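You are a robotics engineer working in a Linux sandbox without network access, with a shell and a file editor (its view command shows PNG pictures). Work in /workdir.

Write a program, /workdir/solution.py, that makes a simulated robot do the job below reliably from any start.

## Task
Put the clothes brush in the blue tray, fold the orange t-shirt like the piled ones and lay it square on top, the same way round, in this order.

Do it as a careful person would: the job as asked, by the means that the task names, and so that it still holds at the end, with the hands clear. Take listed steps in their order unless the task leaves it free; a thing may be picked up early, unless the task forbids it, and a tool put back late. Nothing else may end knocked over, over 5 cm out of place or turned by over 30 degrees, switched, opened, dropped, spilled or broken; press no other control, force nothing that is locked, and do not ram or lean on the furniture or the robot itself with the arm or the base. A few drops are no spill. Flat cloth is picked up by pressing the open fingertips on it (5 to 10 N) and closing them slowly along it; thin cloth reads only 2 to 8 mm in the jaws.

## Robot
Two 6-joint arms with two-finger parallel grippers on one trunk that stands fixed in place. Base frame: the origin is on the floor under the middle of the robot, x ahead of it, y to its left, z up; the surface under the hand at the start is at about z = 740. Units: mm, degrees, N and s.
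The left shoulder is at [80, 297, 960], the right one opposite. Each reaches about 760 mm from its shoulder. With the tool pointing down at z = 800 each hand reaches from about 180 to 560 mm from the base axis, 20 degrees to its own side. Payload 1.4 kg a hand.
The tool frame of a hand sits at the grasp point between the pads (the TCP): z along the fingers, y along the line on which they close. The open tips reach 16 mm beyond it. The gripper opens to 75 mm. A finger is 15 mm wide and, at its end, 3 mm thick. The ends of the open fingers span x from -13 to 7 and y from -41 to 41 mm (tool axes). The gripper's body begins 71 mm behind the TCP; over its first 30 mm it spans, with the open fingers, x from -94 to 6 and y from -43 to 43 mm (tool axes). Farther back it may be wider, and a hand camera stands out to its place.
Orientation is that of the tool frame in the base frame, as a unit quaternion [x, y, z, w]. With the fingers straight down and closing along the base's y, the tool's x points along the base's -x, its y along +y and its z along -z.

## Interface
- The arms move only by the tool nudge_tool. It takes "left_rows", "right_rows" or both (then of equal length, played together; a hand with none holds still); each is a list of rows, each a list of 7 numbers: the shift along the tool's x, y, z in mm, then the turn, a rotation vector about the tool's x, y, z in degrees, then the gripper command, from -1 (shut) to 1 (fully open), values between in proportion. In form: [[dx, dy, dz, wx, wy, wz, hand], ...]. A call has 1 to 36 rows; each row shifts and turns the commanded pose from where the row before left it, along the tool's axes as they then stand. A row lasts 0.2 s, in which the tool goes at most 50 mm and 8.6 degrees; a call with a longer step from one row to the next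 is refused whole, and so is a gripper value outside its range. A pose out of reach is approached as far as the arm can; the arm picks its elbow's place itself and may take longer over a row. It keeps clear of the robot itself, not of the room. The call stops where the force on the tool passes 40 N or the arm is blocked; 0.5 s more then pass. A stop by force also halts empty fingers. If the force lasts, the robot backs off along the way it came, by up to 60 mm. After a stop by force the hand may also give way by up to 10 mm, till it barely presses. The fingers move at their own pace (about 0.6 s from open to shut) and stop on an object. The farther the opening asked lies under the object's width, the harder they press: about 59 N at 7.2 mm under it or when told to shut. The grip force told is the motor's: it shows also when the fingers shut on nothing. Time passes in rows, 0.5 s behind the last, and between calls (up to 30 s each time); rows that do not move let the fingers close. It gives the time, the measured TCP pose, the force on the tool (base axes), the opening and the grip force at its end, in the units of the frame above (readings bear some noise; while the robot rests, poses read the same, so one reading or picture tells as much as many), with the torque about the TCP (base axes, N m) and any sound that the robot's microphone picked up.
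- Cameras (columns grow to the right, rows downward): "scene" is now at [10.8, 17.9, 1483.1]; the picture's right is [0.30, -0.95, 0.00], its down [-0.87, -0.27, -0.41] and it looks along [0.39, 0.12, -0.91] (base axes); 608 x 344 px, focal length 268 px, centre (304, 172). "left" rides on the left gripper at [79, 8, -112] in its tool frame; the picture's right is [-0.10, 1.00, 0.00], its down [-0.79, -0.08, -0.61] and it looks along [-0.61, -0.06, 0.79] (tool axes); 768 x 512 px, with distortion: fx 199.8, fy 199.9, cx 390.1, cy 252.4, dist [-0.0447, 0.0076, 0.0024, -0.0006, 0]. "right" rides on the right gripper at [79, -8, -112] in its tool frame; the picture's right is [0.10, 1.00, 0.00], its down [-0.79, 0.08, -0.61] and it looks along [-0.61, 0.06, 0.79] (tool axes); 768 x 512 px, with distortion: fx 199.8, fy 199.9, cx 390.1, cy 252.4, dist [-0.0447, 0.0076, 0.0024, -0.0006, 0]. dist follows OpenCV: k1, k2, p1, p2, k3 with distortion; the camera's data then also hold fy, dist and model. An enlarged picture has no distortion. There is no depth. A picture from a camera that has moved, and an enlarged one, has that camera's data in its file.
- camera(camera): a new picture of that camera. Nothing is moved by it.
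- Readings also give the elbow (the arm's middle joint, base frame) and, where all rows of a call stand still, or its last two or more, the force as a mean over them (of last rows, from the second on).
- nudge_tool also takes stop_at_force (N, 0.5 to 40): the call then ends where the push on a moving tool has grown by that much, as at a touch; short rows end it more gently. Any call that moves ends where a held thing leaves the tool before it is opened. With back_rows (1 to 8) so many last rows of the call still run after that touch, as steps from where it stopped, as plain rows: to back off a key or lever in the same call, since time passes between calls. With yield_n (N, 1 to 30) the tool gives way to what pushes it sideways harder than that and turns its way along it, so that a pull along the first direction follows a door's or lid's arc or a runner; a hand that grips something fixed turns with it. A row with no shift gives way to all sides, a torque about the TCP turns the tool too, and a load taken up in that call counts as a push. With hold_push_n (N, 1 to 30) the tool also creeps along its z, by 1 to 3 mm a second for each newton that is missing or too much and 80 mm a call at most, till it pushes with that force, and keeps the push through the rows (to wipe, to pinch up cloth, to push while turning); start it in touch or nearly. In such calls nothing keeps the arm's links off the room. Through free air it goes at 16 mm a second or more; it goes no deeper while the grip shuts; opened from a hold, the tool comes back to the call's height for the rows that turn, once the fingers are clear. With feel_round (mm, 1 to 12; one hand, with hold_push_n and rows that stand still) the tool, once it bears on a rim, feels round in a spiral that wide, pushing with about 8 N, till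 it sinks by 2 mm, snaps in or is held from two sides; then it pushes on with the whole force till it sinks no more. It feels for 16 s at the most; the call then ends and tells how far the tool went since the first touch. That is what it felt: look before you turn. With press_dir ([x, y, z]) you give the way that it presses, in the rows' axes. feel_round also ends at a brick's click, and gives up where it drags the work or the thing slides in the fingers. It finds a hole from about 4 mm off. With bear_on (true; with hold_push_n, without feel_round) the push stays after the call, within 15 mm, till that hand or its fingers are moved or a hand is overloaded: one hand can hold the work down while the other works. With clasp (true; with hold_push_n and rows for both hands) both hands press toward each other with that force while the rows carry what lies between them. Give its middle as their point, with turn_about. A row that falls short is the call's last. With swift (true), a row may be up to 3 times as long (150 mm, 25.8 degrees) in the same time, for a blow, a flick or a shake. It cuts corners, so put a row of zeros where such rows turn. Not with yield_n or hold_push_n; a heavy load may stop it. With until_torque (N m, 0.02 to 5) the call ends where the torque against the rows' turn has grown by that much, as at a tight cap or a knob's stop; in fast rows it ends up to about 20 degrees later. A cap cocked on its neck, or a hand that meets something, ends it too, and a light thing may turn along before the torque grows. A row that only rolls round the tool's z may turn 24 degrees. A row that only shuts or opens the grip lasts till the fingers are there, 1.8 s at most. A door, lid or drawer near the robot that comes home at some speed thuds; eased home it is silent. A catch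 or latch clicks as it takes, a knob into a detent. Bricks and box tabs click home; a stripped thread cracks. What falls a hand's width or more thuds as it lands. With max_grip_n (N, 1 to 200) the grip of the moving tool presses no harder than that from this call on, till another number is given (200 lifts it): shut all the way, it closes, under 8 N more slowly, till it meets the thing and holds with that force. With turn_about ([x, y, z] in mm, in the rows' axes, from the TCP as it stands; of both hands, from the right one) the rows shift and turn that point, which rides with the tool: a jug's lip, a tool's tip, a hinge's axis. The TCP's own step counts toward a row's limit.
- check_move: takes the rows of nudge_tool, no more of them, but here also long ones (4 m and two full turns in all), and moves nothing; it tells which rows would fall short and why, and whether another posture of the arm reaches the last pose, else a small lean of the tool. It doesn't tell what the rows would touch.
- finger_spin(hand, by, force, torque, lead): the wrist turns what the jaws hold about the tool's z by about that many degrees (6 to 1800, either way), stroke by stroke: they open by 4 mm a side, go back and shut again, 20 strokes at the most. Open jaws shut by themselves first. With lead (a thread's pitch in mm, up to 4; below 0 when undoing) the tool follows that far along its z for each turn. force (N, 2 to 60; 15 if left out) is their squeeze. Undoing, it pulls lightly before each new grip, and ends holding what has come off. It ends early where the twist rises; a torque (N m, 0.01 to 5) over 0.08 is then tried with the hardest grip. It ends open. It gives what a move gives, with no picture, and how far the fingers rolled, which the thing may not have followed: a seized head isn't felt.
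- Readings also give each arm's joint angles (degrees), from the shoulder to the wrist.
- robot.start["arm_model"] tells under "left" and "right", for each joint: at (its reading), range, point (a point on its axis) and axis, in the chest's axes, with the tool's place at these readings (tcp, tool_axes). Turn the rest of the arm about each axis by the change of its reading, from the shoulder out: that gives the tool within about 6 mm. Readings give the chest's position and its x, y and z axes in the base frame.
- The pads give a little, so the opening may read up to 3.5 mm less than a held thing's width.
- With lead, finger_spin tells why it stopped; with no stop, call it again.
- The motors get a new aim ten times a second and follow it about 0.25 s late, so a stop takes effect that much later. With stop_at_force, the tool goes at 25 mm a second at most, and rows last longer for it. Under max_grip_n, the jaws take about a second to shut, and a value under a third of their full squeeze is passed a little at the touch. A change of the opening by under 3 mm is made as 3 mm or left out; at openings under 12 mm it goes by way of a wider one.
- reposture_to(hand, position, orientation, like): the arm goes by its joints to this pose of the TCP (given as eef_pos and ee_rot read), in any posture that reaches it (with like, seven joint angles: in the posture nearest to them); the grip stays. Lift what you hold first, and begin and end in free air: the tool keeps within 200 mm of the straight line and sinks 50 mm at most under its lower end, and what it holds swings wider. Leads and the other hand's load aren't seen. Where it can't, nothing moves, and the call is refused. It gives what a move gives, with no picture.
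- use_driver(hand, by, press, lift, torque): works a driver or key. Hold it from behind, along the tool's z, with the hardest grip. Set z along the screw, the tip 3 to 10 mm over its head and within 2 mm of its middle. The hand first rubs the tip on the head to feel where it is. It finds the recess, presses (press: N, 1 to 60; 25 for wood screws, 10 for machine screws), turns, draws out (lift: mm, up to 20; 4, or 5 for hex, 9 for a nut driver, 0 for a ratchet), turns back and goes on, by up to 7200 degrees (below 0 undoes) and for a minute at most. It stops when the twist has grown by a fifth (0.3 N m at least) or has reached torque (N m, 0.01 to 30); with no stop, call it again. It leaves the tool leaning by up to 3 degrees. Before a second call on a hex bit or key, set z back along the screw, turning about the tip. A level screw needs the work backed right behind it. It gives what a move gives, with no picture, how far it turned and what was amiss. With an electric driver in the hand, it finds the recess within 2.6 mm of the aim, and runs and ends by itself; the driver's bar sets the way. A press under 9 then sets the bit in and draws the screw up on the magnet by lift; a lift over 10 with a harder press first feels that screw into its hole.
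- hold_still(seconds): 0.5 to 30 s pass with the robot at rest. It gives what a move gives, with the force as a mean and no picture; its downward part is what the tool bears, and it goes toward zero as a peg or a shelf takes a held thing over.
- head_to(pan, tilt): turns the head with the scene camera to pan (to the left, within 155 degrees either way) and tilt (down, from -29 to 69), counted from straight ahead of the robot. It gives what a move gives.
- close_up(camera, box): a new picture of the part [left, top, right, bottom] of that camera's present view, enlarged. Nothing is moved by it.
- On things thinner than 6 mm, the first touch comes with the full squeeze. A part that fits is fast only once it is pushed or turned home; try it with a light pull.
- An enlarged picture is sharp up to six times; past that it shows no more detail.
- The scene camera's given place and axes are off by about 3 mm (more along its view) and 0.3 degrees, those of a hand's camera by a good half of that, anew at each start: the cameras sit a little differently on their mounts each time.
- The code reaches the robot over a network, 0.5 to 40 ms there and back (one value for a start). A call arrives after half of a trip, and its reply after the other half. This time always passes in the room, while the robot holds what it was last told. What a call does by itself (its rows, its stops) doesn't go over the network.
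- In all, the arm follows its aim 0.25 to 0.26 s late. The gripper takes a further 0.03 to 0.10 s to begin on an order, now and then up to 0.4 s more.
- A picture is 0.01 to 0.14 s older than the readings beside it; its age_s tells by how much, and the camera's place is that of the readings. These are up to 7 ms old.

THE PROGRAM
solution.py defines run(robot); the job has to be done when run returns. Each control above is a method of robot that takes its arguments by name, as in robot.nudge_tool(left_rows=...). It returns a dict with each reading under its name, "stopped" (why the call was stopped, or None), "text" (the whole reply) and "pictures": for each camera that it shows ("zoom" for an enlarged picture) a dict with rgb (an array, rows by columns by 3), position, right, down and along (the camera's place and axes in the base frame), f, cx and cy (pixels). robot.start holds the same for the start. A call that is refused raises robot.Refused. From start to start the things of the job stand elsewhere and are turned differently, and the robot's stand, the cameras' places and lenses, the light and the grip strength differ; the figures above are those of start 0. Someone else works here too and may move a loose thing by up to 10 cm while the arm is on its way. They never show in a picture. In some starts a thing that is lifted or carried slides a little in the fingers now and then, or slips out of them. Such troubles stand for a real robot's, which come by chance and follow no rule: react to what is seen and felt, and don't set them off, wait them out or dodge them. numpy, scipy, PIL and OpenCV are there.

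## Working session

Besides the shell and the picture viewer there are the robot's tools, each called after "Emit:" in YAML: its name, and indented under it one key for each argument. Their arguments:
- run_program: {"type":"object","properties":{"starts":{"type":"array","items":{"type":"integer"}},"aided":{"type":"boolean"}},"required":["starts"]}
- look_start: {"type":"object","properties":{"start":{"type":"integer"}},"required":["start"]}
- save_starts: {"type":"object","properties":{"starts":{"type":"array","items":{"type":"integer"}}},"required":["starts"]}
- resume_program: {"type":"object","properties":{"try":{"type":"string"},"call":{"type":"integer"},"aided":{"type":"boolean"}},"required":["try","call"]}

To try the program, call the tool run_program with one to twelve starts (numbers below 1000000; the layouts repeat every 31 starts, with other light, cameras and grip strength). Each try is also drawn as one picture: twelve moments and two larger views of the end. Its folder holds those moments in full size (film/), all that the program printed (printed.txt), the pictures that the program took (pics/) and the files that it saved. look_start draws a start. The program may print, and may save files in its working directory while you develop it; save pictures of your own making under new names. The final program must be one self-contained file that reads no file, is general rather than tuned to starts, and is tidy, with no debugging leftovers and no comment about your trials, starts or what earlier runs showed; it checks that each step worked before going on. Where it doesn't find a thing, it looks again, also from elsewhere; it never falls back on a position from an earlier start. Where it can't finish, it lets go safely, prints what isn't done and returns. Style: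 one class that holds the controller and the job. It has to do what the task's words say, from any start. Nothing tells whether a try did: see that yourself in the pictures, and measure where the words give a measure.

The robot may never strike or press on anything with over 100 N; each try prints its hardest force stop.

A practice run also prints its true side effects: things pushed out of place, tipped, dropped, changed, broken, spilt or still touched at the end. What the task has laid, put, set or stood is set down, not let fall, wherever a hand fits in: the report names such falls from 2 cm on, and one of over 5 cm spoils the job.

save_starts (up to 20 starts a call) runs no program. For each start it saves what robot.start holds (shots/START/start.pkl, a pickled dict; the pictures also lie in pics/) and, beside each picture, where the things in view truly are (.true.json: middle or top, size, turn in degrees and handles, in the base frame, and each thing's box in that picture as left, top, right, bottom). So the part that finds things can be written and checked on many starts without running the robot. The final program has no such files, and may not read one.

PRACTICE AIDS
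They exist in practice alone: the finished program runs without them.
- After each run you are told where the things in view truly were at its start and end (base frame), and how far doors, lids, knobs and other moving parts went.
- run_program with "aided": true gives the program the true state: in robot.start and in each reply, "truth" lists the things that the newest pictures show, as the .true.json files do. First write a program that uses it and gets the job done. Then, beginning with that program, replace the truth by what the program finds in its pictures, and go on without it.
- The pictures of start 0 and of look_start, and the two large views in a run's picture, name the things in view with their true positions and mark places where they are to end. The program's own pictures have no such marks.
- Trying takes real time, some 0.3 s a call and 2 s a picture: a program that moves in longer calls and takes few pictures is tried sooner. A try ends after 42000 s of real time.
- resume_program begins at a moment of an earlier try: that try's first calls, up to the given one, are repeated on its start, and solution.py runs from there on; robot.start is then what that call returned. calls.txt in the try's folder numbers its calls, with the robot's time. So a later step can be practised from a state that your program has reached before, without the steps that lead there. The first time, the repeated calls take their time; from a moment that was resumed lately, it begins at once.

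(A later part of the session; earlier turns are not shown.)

```bash
cd /workdir/dev; sed -n 420,760p job.py
```

```text
        rows, ends = self.rows_for(steps, gaps if isinstance(gaps, list) else [gaps] * len(steps))
        done = 0
        while done < len(ends):
            self.state = self.robot.nudge_tool(**{h + "_rows": r[done:done + 36] for h, r in rows.items()})
            short = re.search(r"out of reach[^\n]*?row (\d+)", self.state["text"])
            done = min(done + (int(short[1]) if short else 36), len(ends))
            aim, step, gap = ends[done - 1]
            self.aim.update(aim)
            self.joints.update(step)
            if gap is not None:
                self.gap.update(dict.fromkeys(rows, gap))
            if short or self.state["stopped"]:
                self.astray.update(rows)
            if self.state["stopped"]:
                for hand in rows:
                    self.read_pose(hand)
                raise Setback(self.state["stopped"])

    def park(self):
        """Takes the hands out of the camera's way, and sets anew the aim of one that fell short of it."""
        away = {h: q for h, q in self.rest.items() if np.abs(q - self.joints[h]).max() > 0.05}
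        if away:
            self.play(self.transit(away), 75.0)
        for hand in sorted(self.astray):
            position, rot = self.aim[hand]
            self.state = self.robot.reposture_to(
                hand=hand, position=position.tolist(), orientation=Rotation.from_matrix(rot).as_quat().tolist(),
                like=np.insert(np.degrees(self.joints[hand]), 2, 0.0).tolist())
        self.astray.clear()

    def raised(self, joints, heights, back=0.0, **limits):
        """Joint sets with the hands at these heights over their place, drawn back along the fingers by a share."""
        now = {h: self.pose(h, q) for h, q in joints.items()}
        return self.plan([{h: (p + d * ((1 - back) * UP - back * r[:, 2]), r) for h, (p, r) in now.items()}
                          for d in heights], joints, **limits)

    def release(self, hands, gap=25.0):
        here = {h: self.joints[h] for h in hands}
        self.play([here] * 3 + self.raised(here, (12, 30, 55, 80, 105), back=0.6), gap)

    def let_go(self):
        """Sets down whatever the hands hold, opens them and lifts them clear."""
        for hand in HANDS:
            if self.gap[hand] < 1 and self.holds(hand):
                tip, rot = self.pose(hand, self.joints[hand])
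                heights = np.arange(tip[2], self.ground(tip[None])[0] + 10, -15.0)
                if len(heights):
                    self.play(self.plan([{hand: (at_height(tip, z), rot)} for z in heights]))
        low = [h for h in HANDS if self.pose(h, self.joints[h])[0][2] < TABLE + 120]
        if low:
            self.release(low, 60.0)

    def holds(self, hand, thickness=0.7):
        return self.state[hand + "_grip_width"] > thickness

    def gather(self, press):
        """Closes the pressed fingers in small steps, and goes on when the rising cloth jumps between them."""
        for remaining in range(3, -1, -1):
            width = min(self.state[h + "_grip_width"] for h in press)
            gaps = np.arange(width, 12, -6).tolist() + [0.0, 0.0]
            try:
                return self.play([press] * len(gaps), gaps)
            except Setback as stop:
                if not remaining or "left the tool" not in str(stop):
                    raise

    def pinch(self, goals, gap=30.0, force=7.0, z=TABLE + 1, thickness=0.7):
        """Presses the open fingertips on the cloth at these goals (place, tool axes) and closes them slowly.

        The hands first touch lightly, and their own cameras correct the place. A hand that gets less than this
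        thickness tries again, a little farther in. Gives for each hand its tool axes and its correction.
        """
        down = self.reach({h: (at_height(p, z), r) for h, (p, r) in goals.items()}, level=True, force=force)
        above = self.raised(down, (55, 28, 12), level=True)
        self.play(self.transit(above[0]) + above[1:] + [down] + [self.pressed(down, force / 2)] * 2, gap)
        self.joints.update(down)
        if self.moved(self.outline, orange):
            raise Setback("the t-shirt has been moved")
        grips = {}
        for miss in range(3):
            spots = {h: p + 3 * miss * unit(self.outline.mean(0) - p) for h, (p, _) in goals.items() if h not in grips}
            offsets = {h: self.sight_error(h, p) for h, p in spots.items()}
            touch = {h: self.joints[h] for h in spots}
            down = self.solve({h: (at_height(p + offsets[h], z), goals[h][1]) for h, p in spots.items()},
                              self.joints, level=True, force=force)
            steps = [touch] + self.raised(touch, (16, 16), level=True) + self.raised(down, (16, 16, 6), level=True) + [down]
            press = self.pressed(down, force + 1.5 * miss)
            self.play(steps + [press] * 2, gap)
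            self.gather(press)
            self.joints.update(down)
            grips.update({h: (self.pose(h, q)[1], spots[h] + offsets[h] - goals[h][0])
                          for h, q in down.items() if self.holds(h, thickness)})
            empty = {h: q for h, q in down.items() if h not in grips}
            if not empty:
                return grips
            self.play(self.raised(empty, (8, 16, 16, 16, 6), level=True) + [empty] + [self.pressed(empty, force / 2)] * 2,
                      [0.0] * 2 + [gap] * 6)
            self.joints.update(empty)
        self.release(goals)
        raise Setback("the pinch missed the cloth")

    def slide(self, spots, motion, angle, detour=0.0, force=4.0):
        """Presses open hands on the cloth at these spots (place, yaw) and takes it along by a motion that turns by angle.

        Cloth turns under a hand more easily while it travels, so the way may bow out to the left by detour.
        """
        start = np.mean([p for p, _ in spots.values()], 0)
        shift = placed(motion, start) - start
        tilts = {h: 0.0 if detour else max(self.tilt_for(h, p), self.tilt_for(h, placed(motion, p)))
                 for h, (p, _) in spots.items()}
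        waypoints = []
        for s in np.linspace(0, 1, int(max(abs(angle) / 4.5, (np.linalg.norm(shift) + 2 * detour) / 12)) + 3):
            carrier = frame(start + shift * s + [0, detour * np.sin(np.pi * s)], angle * s)
            waypoints.append({h: (at_height(placed(carrier, p - start), TABLE + 4), facing(yaw + angle * s, tilts[h]))
                              for h, (p, yaw) in spots.items()})
        steps = self.plan(waypoints, self.reach(waypoints[0], level=True, force=force), level=True, force=force)
        above = self.raised(steps[0], (15, 55), level=True)
        presses = [self.pressed(step, force) for step in steps]
        self.play(self.transit(above[1]) + [above[0], steps[0], presses[0]], 75.0)
        self.play(presses + [steps[-1]] + self.raised(steps[-1], (20, 50, 80)))

    # ------------------------------------------------------------------ pictures

    @staticmethod
    def project(picture, points):
        ray = np.asarray(points, float) - picture["position"]
        depth = np.maximum(ray @ picture["along"], 1.0)
        x, y = ray @ picture["right"] / depth, ray @ picture["down"] / depth
        k1, k2, p1, p2, _ = picture.get("dist", np.zeros(5))
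        square = np.minimum(x * x + y * y, 9.0)
        radial = 1 + k1 * square + k2 * square ** 2
        return np.stack([picture["cx"] + picture["f"] * (x * radial + 2 * p1 * x * y + p2 * (square + 2 * x * x)),
                         picture["cy"] + picture["f"] * (y * radial + 2 * p2 * x * y + p1 * (square + 2 * y * y))], -1)

    def photograph(self, view=VIEWS[0], xs=(180, 850), ys=(-590, 600)):
        """An enlarged picture of this part of the table, with the head at this pan and tilt."""
        if view != self.view:
            self.view, self.state = view, self.robot.head_to(pan=view[0], tilt=view[1])
            self.scene = self.robot.camera(camera="scene")["pictures"]["scene"]
        pixels = self.project(self.scene, [[x, y, TABLE] for x in xs for y in ys])
        size = self.scene["rgb"].shape[1::-1]
        box = np.r_[np.clip(pixels.min(0), 0, size), np.clip(pixels.max(0), 0, size)]
        return self.robot.close_up(camera="scene", box=box.tolist())["pictures"]["zoom"]

    def from_above(self, picture, z, xs=MAP_X, ys=MAP_Y):
        """The picture as a map of the plane at height z, 1 mm a cell: red, green and blue, with the table as white."""
        def colours(x, y):
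            x, y = np.meshgrid(x, y, indexing="ij")
            pixels = self.project(picture, np.stack([x, y, np.full(x.shape, z)], -1)).astype(np.float32) - 0.5
            return cv2.remap(picture["rgb"], pixels[..., 0], pixels[..., 1], cv2.INTER_LINEAR).astype(np.float32)

        sample = colours(np.arange(200, 800, 5), np.arange(-480, 500, 5)).reshape(-1, 3)
        brightness = sample.min(1)
        white = np.median(sample[brightness >= np.percentile(brightness[brightness > 0], 75)], 0)
        return cv2.GaussianBlur(colours(np.arange(*xs), np.arange(*ys)) / white, (0, 0), 1.0).transpose(2, 0, 1)

    def hand_picture(self, hand):
        """A picture of this hand's camera, with the camera's place as the true arm has it."""
        picture = self.robot.camera(camera=hand)["pictures"][hand]
        rot, shift = self.misreading(hand, self.arms[hand], self.read_joints(hand))
        return {**picture, "position": rot @ picture["position"] + shift,
                **{axis: rot @ picture[axis] for axis in ("right", "down", "along")}}

    def sighting(self, hand):
        """The hand's joints, its camera's place, and the rays from there to the edge of the flat shirt."""
        picture = self.robot.camera(camera=hand)["pictures"][hand]
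        view = self.from_above(picture, TABLE + 3)
        bare = cv2.dilate(whitish(*view).astype(np.uint8), np.ones((13, 13), np.uint8)) > 0
        points = np.vstack(outlines(orange(*view), 300) + [np.zeros((0, 2))])[::5]
        points = points[bare[tuple((points - [MAP_X[0], MAP_Y[0]]).astype(int).T)]]
        rays = np.c_[points, np.full(len(points), TABLE + 3)] - picture["position"]
        return self.read_joints(hand), np.array(picture["position"]), rays[np.linalg.norm(rays, axis=1) < 700]

    def fit_arm(self, hand, sightings):
        """The arm that best lays these sightings on the shirt's mapped outline, and the share of them that fit."""
        tree, across = cKDTree(self.outline), normals(self.outline)
        rays = np.vstack([rays for _, _, rays in sightings])
        degrees_per_mm = np.degrees(-rays[:, 2] / np.sum(rays ** 2, 1))

        def landing(errors):
            arm, points = self.amended(hand, errors * DOUBTS), []
            for q, camera, seen in sightings:
                rot, shift = self.misreading(hand, arm, q)
                eye, turned = rot @ camera + shift, seen @ rot.T
                points.append(eye[:2] + turned[:, :2] * (eye[2] - TABLE - 3) / np.maximum(-turned[:, 2:], 1.0))
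            return np.vstack(points)

        errors, basis = np.zeros(len(DOUBTS)), np.eye(len(DOUBTS))
        for scale in np.geomspace(4.0, 0.3, 20):
            points = landing(errors)
            distance, nearest = tree.query(points)
            use = (distance < 70) & (self.outline[nearest, 0] > HIDDEN + 15)
            normal = across[nearest] * degrees_per_mm[:, None]
            miss = np.sum((points - self.outline[nearest]) * normal, 1)[use]
            slope = np.array([np.sum((landing(errors + 0.01 * e) - points) * normal, 1)[use] / 0.01 for e in basis])
            weights = 0.25 * scale ** 2 / (scale ** 2 + miss ** 2) ** 2
            errors -= np.linalg.solve(slope * weights @ slope.T + basis, slope @ (weights * miss) + errors)
        return self.amended(hand, errors * DOUBTS), np.sum(np.abs(miss) < 0.6) / max(len(miss), 200)

    def sight_error(self, hand, spot, window=60, play=24):
        """How far the hand, which touches the table, must move to be at this spot of the shirt's mapped outline."""
        picture, (x, y) = self.hand_picture(hand), np.round(spot).astype(int)
        tip, slant = self.read_tip(hand), abs(self.aim[hand][1][2, 0])
        view = self.from_above(picture, tip[2] + 2 - 10 * slant, (x - window, x + window + 1), (y - window, y + window + 1))
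        wide = window + play
        mapped = np.zeros((2 * wide + 1,) * 2, np.float32)
        cv2.fillPoly(mapped, [np.round(self.outline - [x - wide, y - wide])[:, ::-1].astype(np.int32)], 2.0)
        mapped = (mapped - 1) * (np.arange(x - wide, x + wide + 1) > HIDDEN + 4).astype(np.float32)[:, None]
        seen = (orange(*view).astype(np.float32) - whitish(*view)) * (np.arange(x - window, x + window + 1) > HIDDEN + 12)[:, None]
        shifts = np.stack(np.meshgrid(*[np.arange(play, -play - 1, -1.0)] * 2, indexing="ij"), -1)
        score = cv2.matchTemplate(mapped, seen.astype(np.float32), cv2.TM_CCORR) - 0.6 * np.sum(shifts ** 2, -1)
        return shifts[np.unravel_index(np.argmax(score), score.shape)] + 0.6 * self.shortfall()[hand][:2]

    def search(self, name, finder):
        """What the finder makes of a picture of the table, from the first view in which it finds anything."""
        self.park()
        for view in VIEWS:
            found = finder(self.photograph(view))
            if found is not None:
                return found
        raise Halt(f"the {name} cannot be found")

    def find_box(self, picture, colour, size, z):
        """The outline of the patch of this colour, in the right arm's reach, that is most like a box of this size."""
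        found = [o for o in outlines(colour(*self.from_above(picture, z)), 0.2 * size[0] * size[1])
                 if np.linalg.norm(o.mean(0) - self.shoulder("right")) < 770]
        misfits = [np.abs(np.array(box_of(o)[1:]) - size - 3).max() for o in found]
        return found[int(np.argmin(misfits))] if found and min(misfits) < 32 else None

    def find_things(self, picture, names):
        """Notes the frames of these things; gives their outlines, or None if one of them is not seen."""
        kinds = dict(brush=(brown, BRUSH_SIZE, TABLE + 23), tray=(bluish, TRAY_SIZE, TABLE + 14),
                     pile=(orange, FOLDED_SIZE, TABLE + 22))
        found = {name: self.find_box(picture, *kinds[name]) for name in names}
        if any(o is None for o in found.values()):
            return None
        self.things.update({name: box_of(o, 0 if name == "pile" else None)[0] for name, o in found.items()})
        return found

    def moved(self, outline, colour, z=TABLE + 5):
        """Whether the thing that had this outline now shows outside it; a hand may hide some of it."""
        beside = cv2.distanceTransform(1 - filled(outline), cv2.DIST_L2, 3)
        for patch in outlines(colour(*self.from_above(self.photograph(self.view), z)), 150):
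            spread = beside[filled(patch) > 0]
            on_pile = colour is orange and self.on_pile(patch.mean(0))
            if not on_pile and spread.min() < 70 and np.sum(spread > 8) > 250:
                return True
        return False

    def on_pile(self, point):
        return np.all(np.abs(local(self.things["pile"], point)) < np.array(FOLDED_SIZE) / 2 + 20)

    def follow_pile(self, picture):
        """Brings the pile's frame up to date, if the picture shows all of the pile."""
        for outline in outlines(orange(*self.from_above(picture, TABLE + 22)), 40000):
            box, *size = box_of(outline, 0)
            near = np.linalg.norm(box[:2, 2] - self.things["pile"][:2, 2]) < 130
            if near and np.abs(np.subtract(size, FOLDED_SIZE)).max() < 15:
                self.things["pile"] = box

    def find_shirt(self, picture):
        self.follow_pile(picture)
        found = [o for o in outlines(orange(*self.from_above(picture, TABLE + 5)), 25000) if not self.on_pile(o.mean(0))]
        return max(found, key=area, default=None)

    def inspect_pile(self, z):
        """The outline of the pile and the frame of the white print on its top, which lies at height z."""
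        self.park()
        x, y = self.things["pile"][:2, 2]
        picture = self.photograph(VIEWS[0], (x - 190, x + 240), (y - 240, y + 200))
        red, green, blue = self.from_above(picture, z)
        patches = [o for o in outlines(orange(red, green, blue), 30000) if self.on_pile(o.mean(0))]
        if not patches:
            raise Halt("the pile cannot be found")
        outline = max(patches, key=area)
        inside = cv2.distanceTransform(filled(outline), cv2.DIST_L2, 3) > 28
        weights = np.maximum(blue - np.median(blue[inside]) - 0.1, 0)[inside]
        if weights.sum() < 100:
            return outline, None
        points = np.argwhere(inside) + [MAP_X[0], MAP_Y[0]]
        line = np.linalg.eigh(np.cov(points.T, aweights=weights))[1][:, 1]
        return outline, frame(np.average(points, 0, weights), wrapped(heading(line) - 90, 180))

    def follow_shirt(self, motion=np.eye(3)):
        """Looks at the shirt and moves its frame along with the stretches of its outline that have not changed."""
        before, self.outline = self.outline, self.search("t-shirt", self.find_shirt)
        self.shirt = register(before, self.outline, motion) @ self.shirt

    def edge(self, side, low, high):
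        """How far the shirt reaches out to this side between two values of u."""
        u, v = local(self.shirt, self.outline).T
        return np.max(side * v[(u > low) & (u < high)], initial=0.0)

    # ------------------------------------------------------------------ the job

    def run(self):
        steps = [("put the brush in the tray", self.stow_brush), ("fold the t-shirt", self.fold_shirt),
                 ("lay the t-shirt on the pile", self.stack_shirt)]
        try:
            self.search("tray or pile", lambda p: self.find_things(p, ("tray", "pile")))
            for hand in HANDS:
                self.attempt(self.calibrate, hand)
            while steps:
                steps[0][1]()
                steps.pop(0)
        except (Halt, Setback, self.robot.Refused) as trouble:
            print("Not done: " + "; ".join(name for name, _ in steps) + f" ({trouble}).")
            try:
                self.let_go()
                self.park()
            except (Setback, self.robot.Refused) as further:
                print(f"The hands could not be parked ({further}).")

    def attempt(self, action, *arguments):
        try:
            action(*arguments)
        except Setback:
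            self.let_go()

    def calibrate(self, hand):
        """Lets the hand look at the flat shirt from several places, and amends its arm's model by what it sees."""
        for _ in range(2):
            self.outline, sightings = self.search("t-shirt", self.find_shirt), []
            for place in np.array(LOOKOUTS[hand], float):
                out = heading(place[:2] - self.shoulder(hand))
                yaw = out + np.clip(wrapped(heading(self.outline.mean(0) - place[:2]) - out), -80, 80)
                joints = self.reach({hand: (place, lean(toward(out), self.tilt_for(hand, place[:2])) @ facing(yaw))})
                self.play(self.transit(joints) + [joints] * 2)
                sightings.append(self.sighting(hand))
            arm, share = self.fit_arm(hand, sightings)
            if share > 0.75:
                self.arms[hand] = arm
                return

    def stow_brush(self):
        for _ in range(7):
            seen = self.search("brush, tray or pile", lambda p: self.find_things(p, ("brush", "tray", "pile")))
            ends = local(self.things["tray"], placed(self.things["brush"], [[-60, 0], [60, 0]]))
            if np.all(np.abs(ends) < np.array(TRAY_SIZE) / 2 - [3, 15]):
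                return
            self.attempt(self.move_brush, seen)
```

```bash
cd /workdir/dev; sed -n 760,1041p job.py
```

```text
            self.attempt(self.move_brush, seen)
        raise Halt("the brush does not stay in the tray")

    def hold_over(self, thing, spot, z):
        """The right hand's joints with its fingertips at this spot, closing across the thing."""
        options = []
        for yaw in (bearing(thing), bearing(thing) + 180):
            wish = facing(yaw)
            joints = self.reach({"right": (at_height(spot, z), wish)})
            tip, rot = self.pose("right", joints["right"])
            misfit = np.linalg.norm(tip - at_height(spot, z)) + np.degrees(np.linalg.norm(rotvec(rot.T @ wish)))
            options.append((misfit + 5 * abs(joints["right"][5]), joints))
        return min(options, key=lambda o: o[0])[1]

    def move_brush(self, seen):
        """Takes the brush to the tray, or back to where it lay if the tray has been moved meanwhile."""
        brush, tray = self.things["brush"], self.things["tray"]
        grasp = self.hold_over(brush, brush[:2, 2], TABLE + 5)
        outward = unit(tray[:2, 2] - self.shoulder("right")) * 0.3 * self.tilt_for("right", tray[:2, 2])
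        place = self.hold_over(tray, tray[:2, 2] + outward, TABLE + 4)
        from_table, from_tray = ([q] + self.raised(q, (8, 16, 24, 34, 48, 75)) for q in (grasp, place))
        self.play(self.transit(from_table[-1]) + [from_table[-2]] * 2, 75.0)
        if self.moved(seen["brush"], brown, TABLE + 23):
            raise Setback("the brush has been moved")
        self.play(from_table[-3::-1] + [grasp] * 2)
        if self.read_tip("right")[2] > TABLE + 22:
            raise Setback("a finger has landed on the brush")
        self.play([grasp] * 3, 0.0)
        if abs(self.state["right_grip_width"] - BRUSH_SIZE[1]) > 8:
            raise Setback("the brush is not in the jaws")
        self.play(from_table[1:])
        self.play(self.transit(from_tray[-1], TABLE + 90))
        if not self.holds("right"):
            raise Setback("the brush has slipped out")
        way = from_tray
        if self.moved(seen["tray"], bluish, TABLE + 14):
            way = from_table
            self.play(self.transit(way[-1], TABLE + 90))
        self.play(way[-2::-1] + [way[0]])
        self.release(["right"], 54.0)

    def fold_shirt(self):
        self.measure_shirt()
        self.fold_side(1)
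        x, y = placed(self.shirt, self.cuffs[-1]) - self.shoulder("left")
        if np.hypot(x, y) > 700:
            closer = self.shirt[:2, 2] + [0, -y - np.sqrt(max(670 ** 2 - x ** 2, 300 ** 2))]
            self.move_shirt(closer, {"left": (370, 20), "right": (100, 20)})
        self.fold_side(-1)
        self.centre_line()
        hem = np.array([max(245.0, self.front + 5), self.lane(125)])
        for tolerance in (15, 35):
            if np.linalg.norm(self.shirt[:2, 2] - hem) > tolerance or abs(bearing(self.shirt)) > tolerance / 3:
                self.move_shirt(hem, {"left": (360, -15), "right": (100, -40)}, 0.0)
        self.fold_in_half()

    def lane(self, half_width):
        """How far to the left the shirt's middle must lie to keep this clear of the pile and the tray."""
        corners = np.array([[1, 1], [1, -1], [-1, 1], [-1, -1]]) / 2
        edge = max(placed(self.things[name], corners * size)[:, 1].max()
                   for name, size in (("pile", FOLDED_SIZE), ("tray", TRAY_SIZE)))
        return max(70.0, edge + half_width)

    def measure_shirt(self):
        """Sets the frame of the flat shirt by its sleeves' tips and its hem."""
        self.outline = self.search("t-shirt", self.find_shirt)
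        left, right = self.outline[np.argmax(self.outline[:, 1])], self.outline[np.argmin(self.outline[:, 1])]
        chest = frame((left + right) / 2, heading(left - right) - 90)
        u, v = local(chest, self.outline).T
        self.shirt = chest @ frame([np.median(u[(u < u.min() + 25) & (v < 0) & (v > -150)]), 0], 0)
        self.front = self.shirt[0, 2] - 42
        self.cuffs = {side: local(self.shirt, outermost(self.outline, toward(bearing(self.shirt) + side * 70), 13))
                      for side in (1, -1)}

    def move_shirt(self, hem, spots, ahead=None):
        """Slides the shirt, pressed at these places on it, till its hem is at this place."""
        way = hem - self.shirt[:2, 2]
        goal = frame(hem + 8 * unit(way), bearing(self.shirt) if ahead is None else ahead)
        motion = goal @ np.linalg.inv(self.shirt)
        yaws = {"left": -10, "right": 20}
        self.attempt(self.slide, {h: (placed(self.shirt, p), yaws[h]) for h, p in spots.items()}, motion, bearing(motion))
        self.follow_shirt(motion)

    def fold_side(self, side):
        """Folds one side in with the left hand: first the corner of the hem, then the sleeve."""
        half = self.edge(side, 20, 60)
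        for miss in range(4):
            if self.edge(side, 5, 45) < half - 25:
                break
            inset = 12 + 3 * miss
            corner = placed(self.shirt, [24, side * (self.edge(side, 20, 28) - inset)])
            self.attempt(self.flip, side, corner, [24, side * (2 * HEM_LINE[side] - half + inset)], 0, 0, 0.8)
            self.follow_shirt()
        for miss in range(4):
            if self.edge(side, 250, 520) < 160:
                break
            u, v = self.cuffs[side]
            cuff = outermost(self.outline, toward(bearing(self.shirt) + side * 85), 13 + 3 * miss)
            self.attempt(self.flip, side, cuff, [u, 2 * side * SLEEVE_LINE[side] - v], 35, -25, 0.65)
            self.follow_shirt()
        if self.edge(side, 0, 520) > 160:
            raise Halt("a side of the t-shirt does not stay folded")

    def flip(self, side, start, goal, yaw_start, yaw_end, rise):
        """Pinches the cloth at start and lays it over, in an arc, at the place goal on the shirt."""
        end, ahead = placed(self.shirt, goal), bearing(self.shirt)
        outward = toward(ahead + side * 90)
        wish = facing(ahead + side * yaw_start, self.tilt_for("left", start, -14))
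        first, offset = self.pinch({"left": (start, wish)})["left"]
        last = lean(outward, 45) @ facing(ahead + side * yaw_end, self.tilt_for("left", end, -5))
        radius = abs((start - end) @ outward) / 2
        arc = [{"left": (at_height(start + offset + (end - start) * (1 - np.cos(np.pi * s)) / 2,
                                   TABLE + 4 + 14 * s + rise * radius * np.sin(np.pi * s)), blend(first, last, s))}
               for s in np.linspace(0, 1, int(radius / 14) + 5)[1:]]
        self.play(self.plan(arc))
        self.release(["left"])

    def centre_line(self):
        """Sets the shirt's frame on the middle of the strip that it has become; gives the strip's length."""
        for _ in range(2):
            spots = np.linspace(25, 430, 10)
            middles = [(self.edge(1, u - 3, u + 3) - self.edge(-1, u - 3, u + 3)) / 2 for u in spots]
            slope, offset = np.polyfit(spots, middles, 1)
            self.shirt = self.shirt @ frame([0, offset], np.degrees(slope))
        u, v = local(self.shirt, self.outline).T
        hem = np.median(u[(u < 60) & (np.abs(v) < 70)])
        self.shirt = self.shirt @ frame([hem, 0], 0)
        return u.max() - hem

    def fold_in_half(self):
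        for _ in range(4):
            length = box_of(self.outline, bearing(self.shirt))[1]
            if abs(length - FOLDED_SIZE[0]) < 50:
                return
            if length < 400:
                break
            self.attempt(self.lay_hem_on_collar)
            self.outline = self.search("t-shirt", self.find_shirt)
        raise Halt("the t-shirt does not fold in half")

    def lay_hem_on_collar(self, lift=245.0):
        """Lifts the hem by both corners, sees where that leaves the collar, and lays the hem there."""
        length, ahead = self.centre_line(), bearing(self.shirt)
        across = {"left": self.edge(1, 10, 30) - 20, "right": 20 - self.edge(-1, 10, 30)}
        tilts, farther = {"left": -15, "right": 25}, {"left": 0, "right": 5}
        u, v = local(self.shirt, self.outline).T
        grips = self.pinch({h: (placed(self.shirt, [u[np.abs(v - a) < 8].min() + 12, a]), facing(ahead + 90, tilts[h]))
                            for h, a in across.items()})

        def both(along, height, pitch=10):
            return {h: (at_height(placed(self.shirt, [along, across[h]]) + offset, TABLE + height),
                        lean(toward(ahead), pitch) @ rot) for h, (rot, offset) in grips.items()}

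        self.play(self.plan([both(12 + 8 * s, lift * s, 10 * s) for s in np.linspace(0, 1, 17)[1:]]))
        end = length - self.collar_drag(0.52 * lift) - 22
        self.play(self.plan([both(end - d, min(lift, 26 + 0.93 * d + 15 * np.sin(np.pi * min(1, d / 240))))
                             for d in np.linspace(end - 20, 8, 19)[1:]]))
        lag = self.shortfall()
        last = {h: (p + lag[h] * [1, 1, 0] + [farther[h], 0, 0], r) for h, (p, r) in both(end, 26).items()}
        self.play(self.plan([last] * 2))
        self.release(HANDS)

    def collar_drag(self, expected):
        """How far lifting the hem has drawn the collar back, judged where the arms hide least of the shoulders."""
        found = outlines(orange(*self.from_above(self.photograph(self.view), TABLE + 5)), 300)
        before, now = local(self.shirt, self.outline), local(self.shirt, np.vstack(found + [np.zeros((1, 2))]))
        tops = [[np.max(p[np.abs(p[:, 1] - v) < 5, 0], initial=0.0) for v in range(-90, 91, 10)] for p in (before, now)]
        seen = np.sort(np.subtract(*tops))[2]
        return seen if abs(seen - expected) < 45 else expected

    def stack_shirt(self):
        for _ in range(3):
            self.turn_round()
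            model = self.inspect_pile(PILE_TOP - 2)[1]
            self.attempt(self.lay_on_pile)
            self.park()
            self.outline = self.find_shirt(self.photograph())
            if self.outline is None:
                return self.check_stack(model)
        raise Halt("the folded t-shirt cannot be picked up")

    def check_stack(self, model):
        outline, top = self.inspect_pile(PILE_TOP + 12)
        if top is None:
            raise Halt("the t-shirt does not lie face up")
        if model is not None and np.linalg.norm(top[:2, 2] - model[:2, 2]) > 55:
            raise Halt("the t-shirt does not lie like the one under it")
        overhang = (np.abs(local(self.things["pile"], outline)).max(0) - np.array(FOLDED_SIZE) / 2).max()
        if overhang > 32 or abs(wrapped(bearing(top) - bearing(self.things["pile"]))) > 15:
            raise Halt("the t-shirt does not lie square on the pile")

    def measure_package(self, expected):
        """Sets the frame of the folded shirt: its middle, with u running from the straight fold to the collar."""
        box, options = box_of(self.outline)[0], []
        for quarter in range(4):
            f = box @ frame([0, 0], 90 * quarter)
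            u, v = local(f, self.outline).T
            spots = np.linspace(v.min(), v.max(), 21)[2:-2]
            near, far = (np.array([pick(u[np.abs(v - s) < 3]) for s in spots]) for pick in (np.min, np.max))
            line = np.polyfit(spots, near, 1)
            doubt = np.std(near - np.polyval(line, spots)) - np.std(far) / 3 + abs(wrapped(bearing(f) - expected)) / 8
            options.append((doubt, f @ frame([0, 0], -np.degrees(line[0]))))
        f = min(options, key=lambda o: o[0])[1]
        points = local(f, self.outline)
        self.shirt = f @ frame((points.min(0) + points.max(0)) / 2, 0)

    def turn_round(self, grip=0.88):
        """Twists the package clockwise under the left hand till its collar points at the robot.

        The cloth follows the hand's turn by the share grip.
        """
        expected = bearing(self.shirt)
        for _ in range(6):
            self.measure_package(expected)
            goal = np.array([max(365.0, self.front + 150), max(40.0, self.things["pile"][1, 2] + 312)])
            missing, centre = wrapped(174 - bearing(self.shirt) + 90) - 90, self.shirt[:2, 2]
            stretch = np.linalg.norm(placed(self.shirt, [-112, 55]) - self.shoulder("right"))
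            stroke, detour = np.clip(missing / grip, -220, 220), 120.0
            if abs(missing) < 20:
                if np.linalg.norm(goal - centre) < 60:
                    if stretch < 550:
                        return
                    goal = centre - (stretch - 528) * toward(20)
                stroke, detour = 0.0, 1.0
            yaw = heading((centre + goal) / 2 - self.shoulder("left")) - stroke / 2
            self.attempt(self.slide, {"left": (centre, yaw)}, frame(goal, stroke) @ frame(-centre, 0), stroke, detour)
            self.outline, expected = self.search("t-shirt", self.find_shirt), bearing(self.shirt) + stroke * grip
        raise Halt("the folded t-shirt does not turn round")

    def lay_on_pile(self, inside=42.0):
        """Lifts the package by its fold and lays it on the pile, collar first, toward the robot.

        The hands hold it well inside the corners, where the folded-in sleeves hang in balance.
        """
        package, pile = self.shirt @ frame([0, 0], 180), self.things["pile"]
        u, v = local(package, self.outline).T
        ahead, fold, hang = bearing(package), v[u > u.max() - 60], np.ptp(u) - 22
        near_end = 46 - np.ptp(u) / 2
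        far_end = near_end + hang - 6
        across, tilts = {"left": fold.max() - inside, "right": fold.min() + inside}, {"left": 37, "right": -25}
        beyond = np.linalg.norm(placed(pile, [far_end, across["left"]]) - self.shoulder("left")) - 768
        across["left"] += np.clip(1.2 * beyond, 0, inside - 28)
        along = {h: u[np.abs(v - a) < 8].max() - 13 for h, a in across.items()}
        grips = self.pinch({h: (placed(package, [along[h], across[h]]), facing(ahead - 90, tilts[h])) for h in HANDS},
                           47.0, 8.0, TABLE + 5, 3.4)
        held = np.array([np.mean(list(along.values())), (fold.max() + fold.min()) / 2])

        def both(x, y, z, angle, apart):
            places = {h: [along[h], across[h] + apart * s] - held for h, s in zip(HANDS, (1, -1))}
            return {h: (at_height(placed(frame([x, y], angle), places[h]) + offset, z), turn(UP, angle - ahead) @ rot)
                    for h, (rot, offset) in grips.items()}

        def over_table(back, z):
            return (*placed(package, held - [back, 0]), z, ahead, 0.0)

        def over_pile(forward, height, apart=0.0):
            return (*placed(pile, [forward, 0]), PILE_TOP + height, bearing(pile), apart)

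        far = over_pile(far_end, hang + 25)
        lift = [over_table(0, TABLE + 5), over_table(30, TABLE + 90), over_table(40, far[2])]
        carry = np.linspace(0, np.pi, int(np.linalg.norm(np.subtract(far, lift[-1])[:2]) / 50) + 5)[1:]
        course = (spaced(lift, [0.04, 0.12, 0.24, 0.38, 0.52, 0.66, 0.8, 0.92, 1])
                  + spaced([lift[-1], far], (1 - np.cos(carry)) / 2))
        self.play(self.plan([both(*point) for point in course]))

        # The soft arms sag by different amounts, so the hands are levelled for the way down.
        lag, shares = self.shortfall(), 1 - np.linspace(1, 0, 17) ** 1.3
        level = dict(zip(HANDS, np.array([0.5, -0.5]) * (lag["left"][2] - lag["right"][2])))
        lay = [far] + [over_pile(far_end + (near_end - far_end) * s, z + 22 * s, 3 * s) for s, z in drape(hang)]
        self.play(self.plan([{h: (p + level[h] * (1 - s ** 2) * UP, r) for h, (p, r) in both(*point).items()}
                             for s, point in zip(shares, spaced(lay, shares))]))

        # The opened fingers brush the pinched edge flat, as far as the chest allows.
        lag, stroke = self.shortfall(), np.clip(pile[0, 2] + near_end - 196, 0, 40)
        sweep = [both(*over_pile(near_end - stroke * s, 18, 3 + 20 * s)) for s in np.linspace(0.125, 1, 5)]
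        sweep = [{h: (p + lag[h] * UP, r) for h, (p, r) in goals.items()} for goals in sweep]
        self.play([dict(self.joints)] * 3 + self.plan(sweep), 35.0)
        self.release(HANDS, 35.0)


def run(robot):
    ShirtFolder(robot).run()
```

View /workdir/dev/t.png

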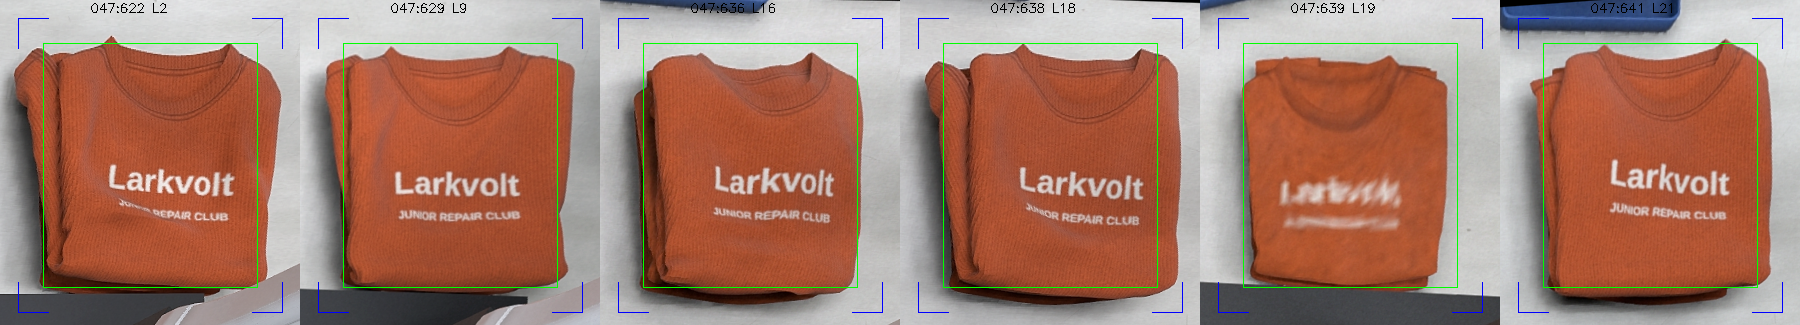

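```bash
cd /workdir/dev; python pk.py 047; cat pk.py; cat fin.py; cat harness.py
```

```text
# pk.py RUN [starts] : strip, package before the turn (not available) and before pick-up, per try
import vis,glob,sys,re,os,pickle
from job import *
ims=[]
for d in sorted(glob.glob(f'/workdir/runs/{sys.argv[1]}*')):
    if len(sys.argv)>2 and d[-3:] not in sys.argv[2:]: continue
    if not os.path.exists(d+'/mark_turned.pkl'): continue
    col=[]
    for name,U0,U1 in (('strip',500,-20),('turned',150,-150)):
        m=pickle.load(open(f'{d}/mark_{name}.pkl','rb')); F=m['shirt']
        calls=[l.split()[-1] for l in open(d+'/calls.txt')][:m['n']]
        k=sum(c=='close_up' for c in calls); p=vis.loadpic(sorted(glob.glob(f'{d}/pics/*zoom.png'))[k-1])
        V,U=np.meshgrid(np.arange(140,-140,-1.),np.arange(U0,U1,-1.))
        px=vis.project(p,np.concatenate([placed(F,np.stack([U,V],-1)),U[...,None]*0+750],-1)).astype(np.float32)-.5
        im=cv2.remap(p['rgb'],px[...,0],px[...,1],cv2.INTER_CUBIC); w=np.percentile(im.reshape(-1,3),93,axis=0); im=np.clip(im*(235/w),0,255).astype(np.uint8)
        for v in(-107,107): cv2.line(im,(140+v,0),(140+v,999),(0,255,0))
        col.append(im)
    im=np.vstack(col); cv2.putText(im,d[-3:],(5,14),0,.5,(0,0,0),1); ims.append(im)
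vis.save('t.png',np.hstack(ims))
# fin.py RUN... : the last enlarged picture of each try, mapped in the true frame of the pile
from dry import *
import vis,glob,sys,re,os
ims=[]; k=-1
for a in sys.argv[1:]:
  if a[0]=='-': k=int(a); continue
  for d in sorted(glob.glob(f'/workdir/runs/{a}*')):
    n=int(re.search(r'start(\d+)',d)[1]); P=layout(n)[0]['pile']
    p=vis.loadpic(sorted(glob.glob(f'{d}/pics/*zoom.png'))[k]); V,U=np.meshgrid(np.arange(150,-150,-1.),np.arange(165,-160,-1.))
    px=vis.project(p,np.concatenate([placed(P,np.stack([U,V],-1)),U[...,None]*0+792],-1)).astype(np.float32)-.5
    im=cv2.remap(p['rgb'],px[...,0],px[...,1],cv2.INTER_LINEAR); w=np.percentile(im.reshape(-1,3),93,axis=0); im=np.clip(im*(215/w),0,255).astype(np.uint8)
    cv2.rectangle(im,(150-107,165-122),(150+107,165+122),(0,255,0))
    for sv in(-1,1):
        for su in(-1,1):
            c=(150+sv*132,165+su*147); cv2.line(im,c,(c[0]-sv*30,c[1]),(0,0,255)); cv2.line(im,c,(c[0],c[1]-su*30),(0,0,255))
    cv2.putText(im,f'{os.path.basename(d).replace("_start",":")} L{n%31}',(90,12),0,0.42,(0,0,0),1); ims.append(im)
cols=min(len(ims),6); ims+=[ims[0]*0]*(-len(ims)%cols)
vis.save('/workdir/dev/t.png',np.vstack([np.hstack(ims[i:i+cols]) for i in range(0,len(ims),cols)]))
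import os,sys,time,pickle,builtins,re,traceback,glob
import job,vis
from job import *
def log(*a):
    with open('log.txt','a') as f: builtins.print(*a,file=f)
def startno(): return int(re.search(r'start(\d+)',os.getcwd())[1])
KEEP=('aim','joints','astray','gap','shirt','outline','front','things','cuffs','rest','arms','models')
class Rob:
    """counts and logs the calls"""
    def __init__(s,r,n=0): s.r=r; s.start=r.start; s.Refused=r.Refused; s.n=n; s.c=None; s.t0=time.time()
    def __getattr__(s,name):
        f=getattr(s.r,name)
        def g(**k):
            s.n+=1; r=f(**k)
            if name in('nudge_tool','reposture_to'):
                fr=[x.name for x in traceback.extract_stack()[:-1] if x.name not in('play','g','attempt','<lambda>')]
                o=f"{s.n} [{r['clock']:.1f}/{time.time()-s.t0:.0f}] {fr[-1]} {'REPOSTURE ' if name[0]=='r' else ''}{r['stopped'] or ''}"
                for h in HANDS:
                    if h+'_rows' in k or k.get('hand')==h:
                        p,R=s.c.pose(h,np.radians(np.array(r[h+'_joint angles'])[JOINTS]))
                        o+=f" | {h[0]} {np.round(p).astype(int)} z{np.round(R[:,2],2)} F{np.round(r[h+'_contact_force']).astype(int)} w{r[h+'_grip_width']}"
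                log(o)
                for l in r['text'].split('\n'):
                    kk=l.split(':')[0]
                    if not any(x in kk for x in ('clock','_eef','_ee_rot','_force','_torque','_grip','_joint','_elbow','joints allow','chest','head pan','_mean','truth','stops so far')): log('      !',l)
            return r
        return g
class Dev(ShirtFolder):
    def __init__(s,robot,resume=None):
        """resume: (try, name of a saved mark)"""
        saved=pickle.load(open(f'/workdir/runs/{resume[0]}/mark_{resume[1]}.pkl','rb')) if resume else None
        R=Rob(robot,saved['n'] if saved else 0)
        if saved: R.start=saved['start']
        ShirtFolder.__init__(s,R); R.c=s; s.k=0; s.nudge=None
        if saved:
            for k in KEEP:
                if k in saved: setattr(s,k,saved[k])
            s.state=saved['state']; s.view=saved['view']; s.scene=saved['scene']
    def mark(s,name):
        strip=lambda d:{k:v for k,v in d.items() if k not in('pictures','truth')}
        d={k:getattr(s,k) for k in KEEP if hasattr(s,k)}; d.update(n=s.robot.n,start=strip(s.robot.start),state=strip(s.state),view=s.view,scene=s.scene)
        pickle.dump(d,open(f'mark_{name}.pkl','wb')); log('MARK',name,s.robot.n)
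    def photograph(s,view=VIEWS[0],*a):
        p=ShirtFolder.photograph(s,view,*a); s.last=p
        fr=[x.name for x in traceback.extract_stack()[:-1] if x.name not in('search','attempt','<lambda>','photograph','follow_shirt')]
        s.k+=1; tag=fr[-1]
        if tag in('moved',): vis.save(f'c{s.k:02d}_{fr[-2]}.png',p['rgb'])
        elif tag in('collar_drag',): vis.save(f'x{s.k:02d}_{tag}.png',p['rgb'])
        elif tag=='inspect_pile': s.draw_pile(p,'print')
        else: vis.save(f'x{s.k:02d}_{tag}.png',vis.topdown(p,170,800,-560,560,z=745,s=1.0))
        return p
    def attempt(s,action,*a):
        try: action(*a)
        except Setback as e: log('SETBACK',action.__name__,e); s.let_go()
    def find_things(s,p,names):
        f=ShirtFolder.find_things(s,p,names)
        log('things',f and {k:(s.things[k][:2,2].round().tolist(),float(round(bearing(s.things[k]),1)),np.round(box_of(f[k])[1:]).tolist()) for k in f}); return f
    def follow_shirt(s,motion=np.eye(3)):
        ShirtFolder.follow_shirt(s,motion); us=[15,70,130,190,250,310,370,420,455]
        log('shirt',s.shirt[:2,2].round(),round(bearing(s.shirt),1),'L',[int(s.edge(1,u-2,u+2)) for u in us],'R',[int(s.edge(-1,u-2,u+2)) for u in us])
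    def search(s,name,finder):
        f=ShirtFolder.search(s,name,finder)
        if name=='t-shirt' and area(f)<75000:
            b=box_of(f); log('package',b[0][:2,2].round(),round(bearing(b[0]),1),np.round(b[1:]),'fill',round(area(f)/b[1]/b[2],3))
        return f
    def collar_drag(s,e):
        r=ShirtFolder.collar_drag(s,e); log('collar drag expected',round(e),'used',round(r)); return r
    def inspect_pile(s,z):
        o,f=ShirtFolder.inspect_pile(s,z); l=local(s.things['pile'],o); h=np.array(FOLDED_SIZE)/2
        log('stack print',f is not None and (local(s.things['pile'],f[:2,2]).round().tolist(),float(round(bearing(f)-bearing(s.things['pile']),1))),'far,left',(l.max(0)-h).round(),'near,right',(-l.min(0)-h).round()); return o,f
    def measure_package(s,e):
        ShirtFolder.measure_package(s,e); log('packframe',s.shirt[:2,2].round(),round(bearing(s.shirt),1),np.ptp(local(s.shirt,s.outline),axis=0).round())
    def measure_shirt(s):
        ShirtFolder.measure_shirt(s); log('flat',s.shirt[:2,2].round(),round(bearing(s.shirt),1))
    def sight_error(s,hand,spot,**k):
        orig=s.from_above; got=[]
        s.from_above=lambda *a:(got.append(orig(*a)),got[-1])[1]
        r=ShirtFolder.sight_error(s,hand,spot,**k); del s.from_above
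        im=np.clip(got[0].transpose(1,2,0)*200,0,255).astype(np.uint8)[::-1,::-1]; im=cv2.resize(im,None,fx=2,fy=2); w=im.shape[0]//2
        for o,col in ((0*r,(0,0,255)),(r,(0,255,0))):
            K=w-2*(s.outline+o-np.round(spot)); cv2.polylines(im,[K[:,::-1].astype(np.int32)],True,col,1)
        cv2.circle(im,(w,w),3,(255,255,0)); vis.save(f'h{s.k:02d}_{hand}.png',im); log('sight',hand,np.round(spot),r.round()); return r
    def fit_arm(s,h,S):
        a,sh=ShirtFolder.fit_arm(s,h,S); log('cal',h,round(sh,2),[len(x[2]) for x in S],np.degrees(a['offset']).round(1).tolist(),(a['tcp']-s.models[h]['tcp']).round().tolist()); pickle.dump((S,s.outline),open(f'sight_{h}.pkl','wb')); return a,sh
    def fold_shirt(s): s.mark('flat'); ShirtFolder.fold_shirt(s)
    def fold_in_half(s): s.mark('strip'); ShirtFolder.fold_in_half(s)
    def turn_round(s): s.mark('half'); ShirtFolder.turn_round(s); s.mark('turned')
    def pile_picture(s,name='pile',park=True):
        park and s.park(); c=s.things['pile'][:2,2]
        px=s.project(s.scene,[[c[0]+x,c[1]+y,TABLE+30] for x in(-170,190) for y in(-180,180)]); size=s.scene['rgb'].shape[1::-1]
        p=s.robot.close_up(camera='scene',box=np.r_[np.clip(px.min(0),0,size),np.clip(px.max(0),0,size)].tolist())['pictures']['zoom']
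        s.draw_pile(p,name)
    def draw_pile(s,p,name):
        c=s.things['pile'][:2,2]; x0,x1,y0,y1=int(c[0])-160,int(c[0])+170,int(c[1])-160,int(c[1])+160
        im=vis.topdown(p,x0,x1,y0,y1,z=795,s=1.5,grid=False).copy()
        K=placed(s.things['pile'],np.array([[1,1],[1,-1],[-1,-1],[-1,1]])/2*FOLDED_SIZE)
        cv2.polylines(im,[np.c_[(y1-K[:,1])*1.5,(x1-K[:,0])*1.5].astype(np.int32)],True,(0,255,0),1)
        s.k+=1; vis.save(f'x{s.k:02d}_{name}.png',im)
    def top_view(s):
        c=s.things['pile'][:2,2]
        q=s.reach({'right':(np.array([c[0]+40,c[1],930.]),facing(0,-15))}); s.play(s.transit(q),75.)
        p=s.robot.camera(camera='right')['pictures']['right']
        x0,x1,y0,y1=int(c[0])-160,int(c[0])+170,int(c[1])-160,int(c[1])+160
        v=s.from_above(p,783,(x0,x1),(y0,y1)); m=cv2.morphologyEx(orange(*v).astype(np.uint8),cv2.MORPH_OPEN,np.ones((3,3),np.uint8))
        cs=[k for k in cv2.findContours(m,cv2.RETR_EXTERNAL,cv2.CHAIN_APPROX_NONE)[0] if cv2.contourArea(k)>300]
        X,Y=np.meshgrid(np.arange(x0,x1,2/3),np.arange(y0,y1,2/3),indexing='ij'); px=s.project(p,np.stack([X,Y,X*0+783],-1)).astype(np.float32)-0.5
        im=np.ascontiguousarray(cv2.remap(p['rgb'],px[...,0],px[...,1],cv2.INTER_CUBIC)[::-1,::-1])
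        if cs:
            o=np.vstack(cs)[:,0,::-1]+np.array([x0,y0],float); f=s.things['pile']; l=local(f,o); f=f@frame((l.min(0)+l.max(0))/2,0)
            b=box_of(o,0); log('TOP size',np.ptp(l,axis=0).round(),'box',np.round(b[1:]),'angle',round(bearing(b[0])-bearing(f),1),'cam',np.round(p['position']-[*c,0]))
            K=placed(f,np.array([[1,1],[1,-1],[-1,-1],[-1,1]])/2*FOLDED_SIZE)
            cv2.polylines(im,[np.c_[(y1-K[:,1])*1.5,(x1-K[:,0])*1.5].astype(np.int32)],True,(0,255,0),1)
        s.k+=1; vis.save(f'x{s.k:02d}_top.png',im); s.park()
    def peek(s,name):
        s.snap(name,((150,750),(-620,200)) if name!='hang' else ((150,750),(-300,400)))
    def film(s,cuts):
        '''splits the 17-step lay and takes side pictures'''
        play=s.play
        def shot():
            s.k+=1; p=s.robot.camera(camera='left')['pictures']['left']; P=s.things['pile']
            U,Z=np.meshgrid(np.arange(240,-130,-1.),np.arange(1060,740,-1.))
            px=s.project(p,np.concatenate([placed(P,np.stack([U,U*0+85],-1)),Z[...,None]],-1)).astype(np.float32)-.5
            im=cv2.remap(p['rgb'],px[...,0],px[...,1],cv2.INTER_LINEAR); cv2.rectangle(im,(240-122,1060-781),(240+122,319),(0,255,0))
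            vis.save(f'x{s.k:02d}_side.png',im); s.snap('back',((200,700),(P[1,2]-230,P[1,2]+170)))
        def p(steps,gaps=None):
            if len(steps)==17 and gaps is None and traceback.extract_stack()[-2].name=='lay_on_pile':
                for a,b in zip([0]+cuts,cuts+[17]): play(steps[a:b]); b<17 and shot()
            else: play(steps,gaps)
        s.play=p
    def bye(s):
        s.park(); s.robot.head_to(pan=80,tilt=-20)
    def snap(s,name,box=((150,800),(-560,400))):
        px=s.project(s.scene,[[x,y,TABLE] for x in box[0] for y in box[1]]); size=s.scene['rgb'].shape[1::-1]
        p=s.robot.close_up(camera='scene',box=np.r_[np.clip(px.min(0),0,size),np.clip(px.max(0),0,size)].tolist())['pictures']['zoom']
        s.k+=1; vis.save(f'x{s.k:02d}_{name}.png',p['rgb'])
    def see(s): s.outline=s.search('t-shirt',s.find_shirt)
def variant(first): return int(os.path.basename(os.getcwd())[:3])-first
```

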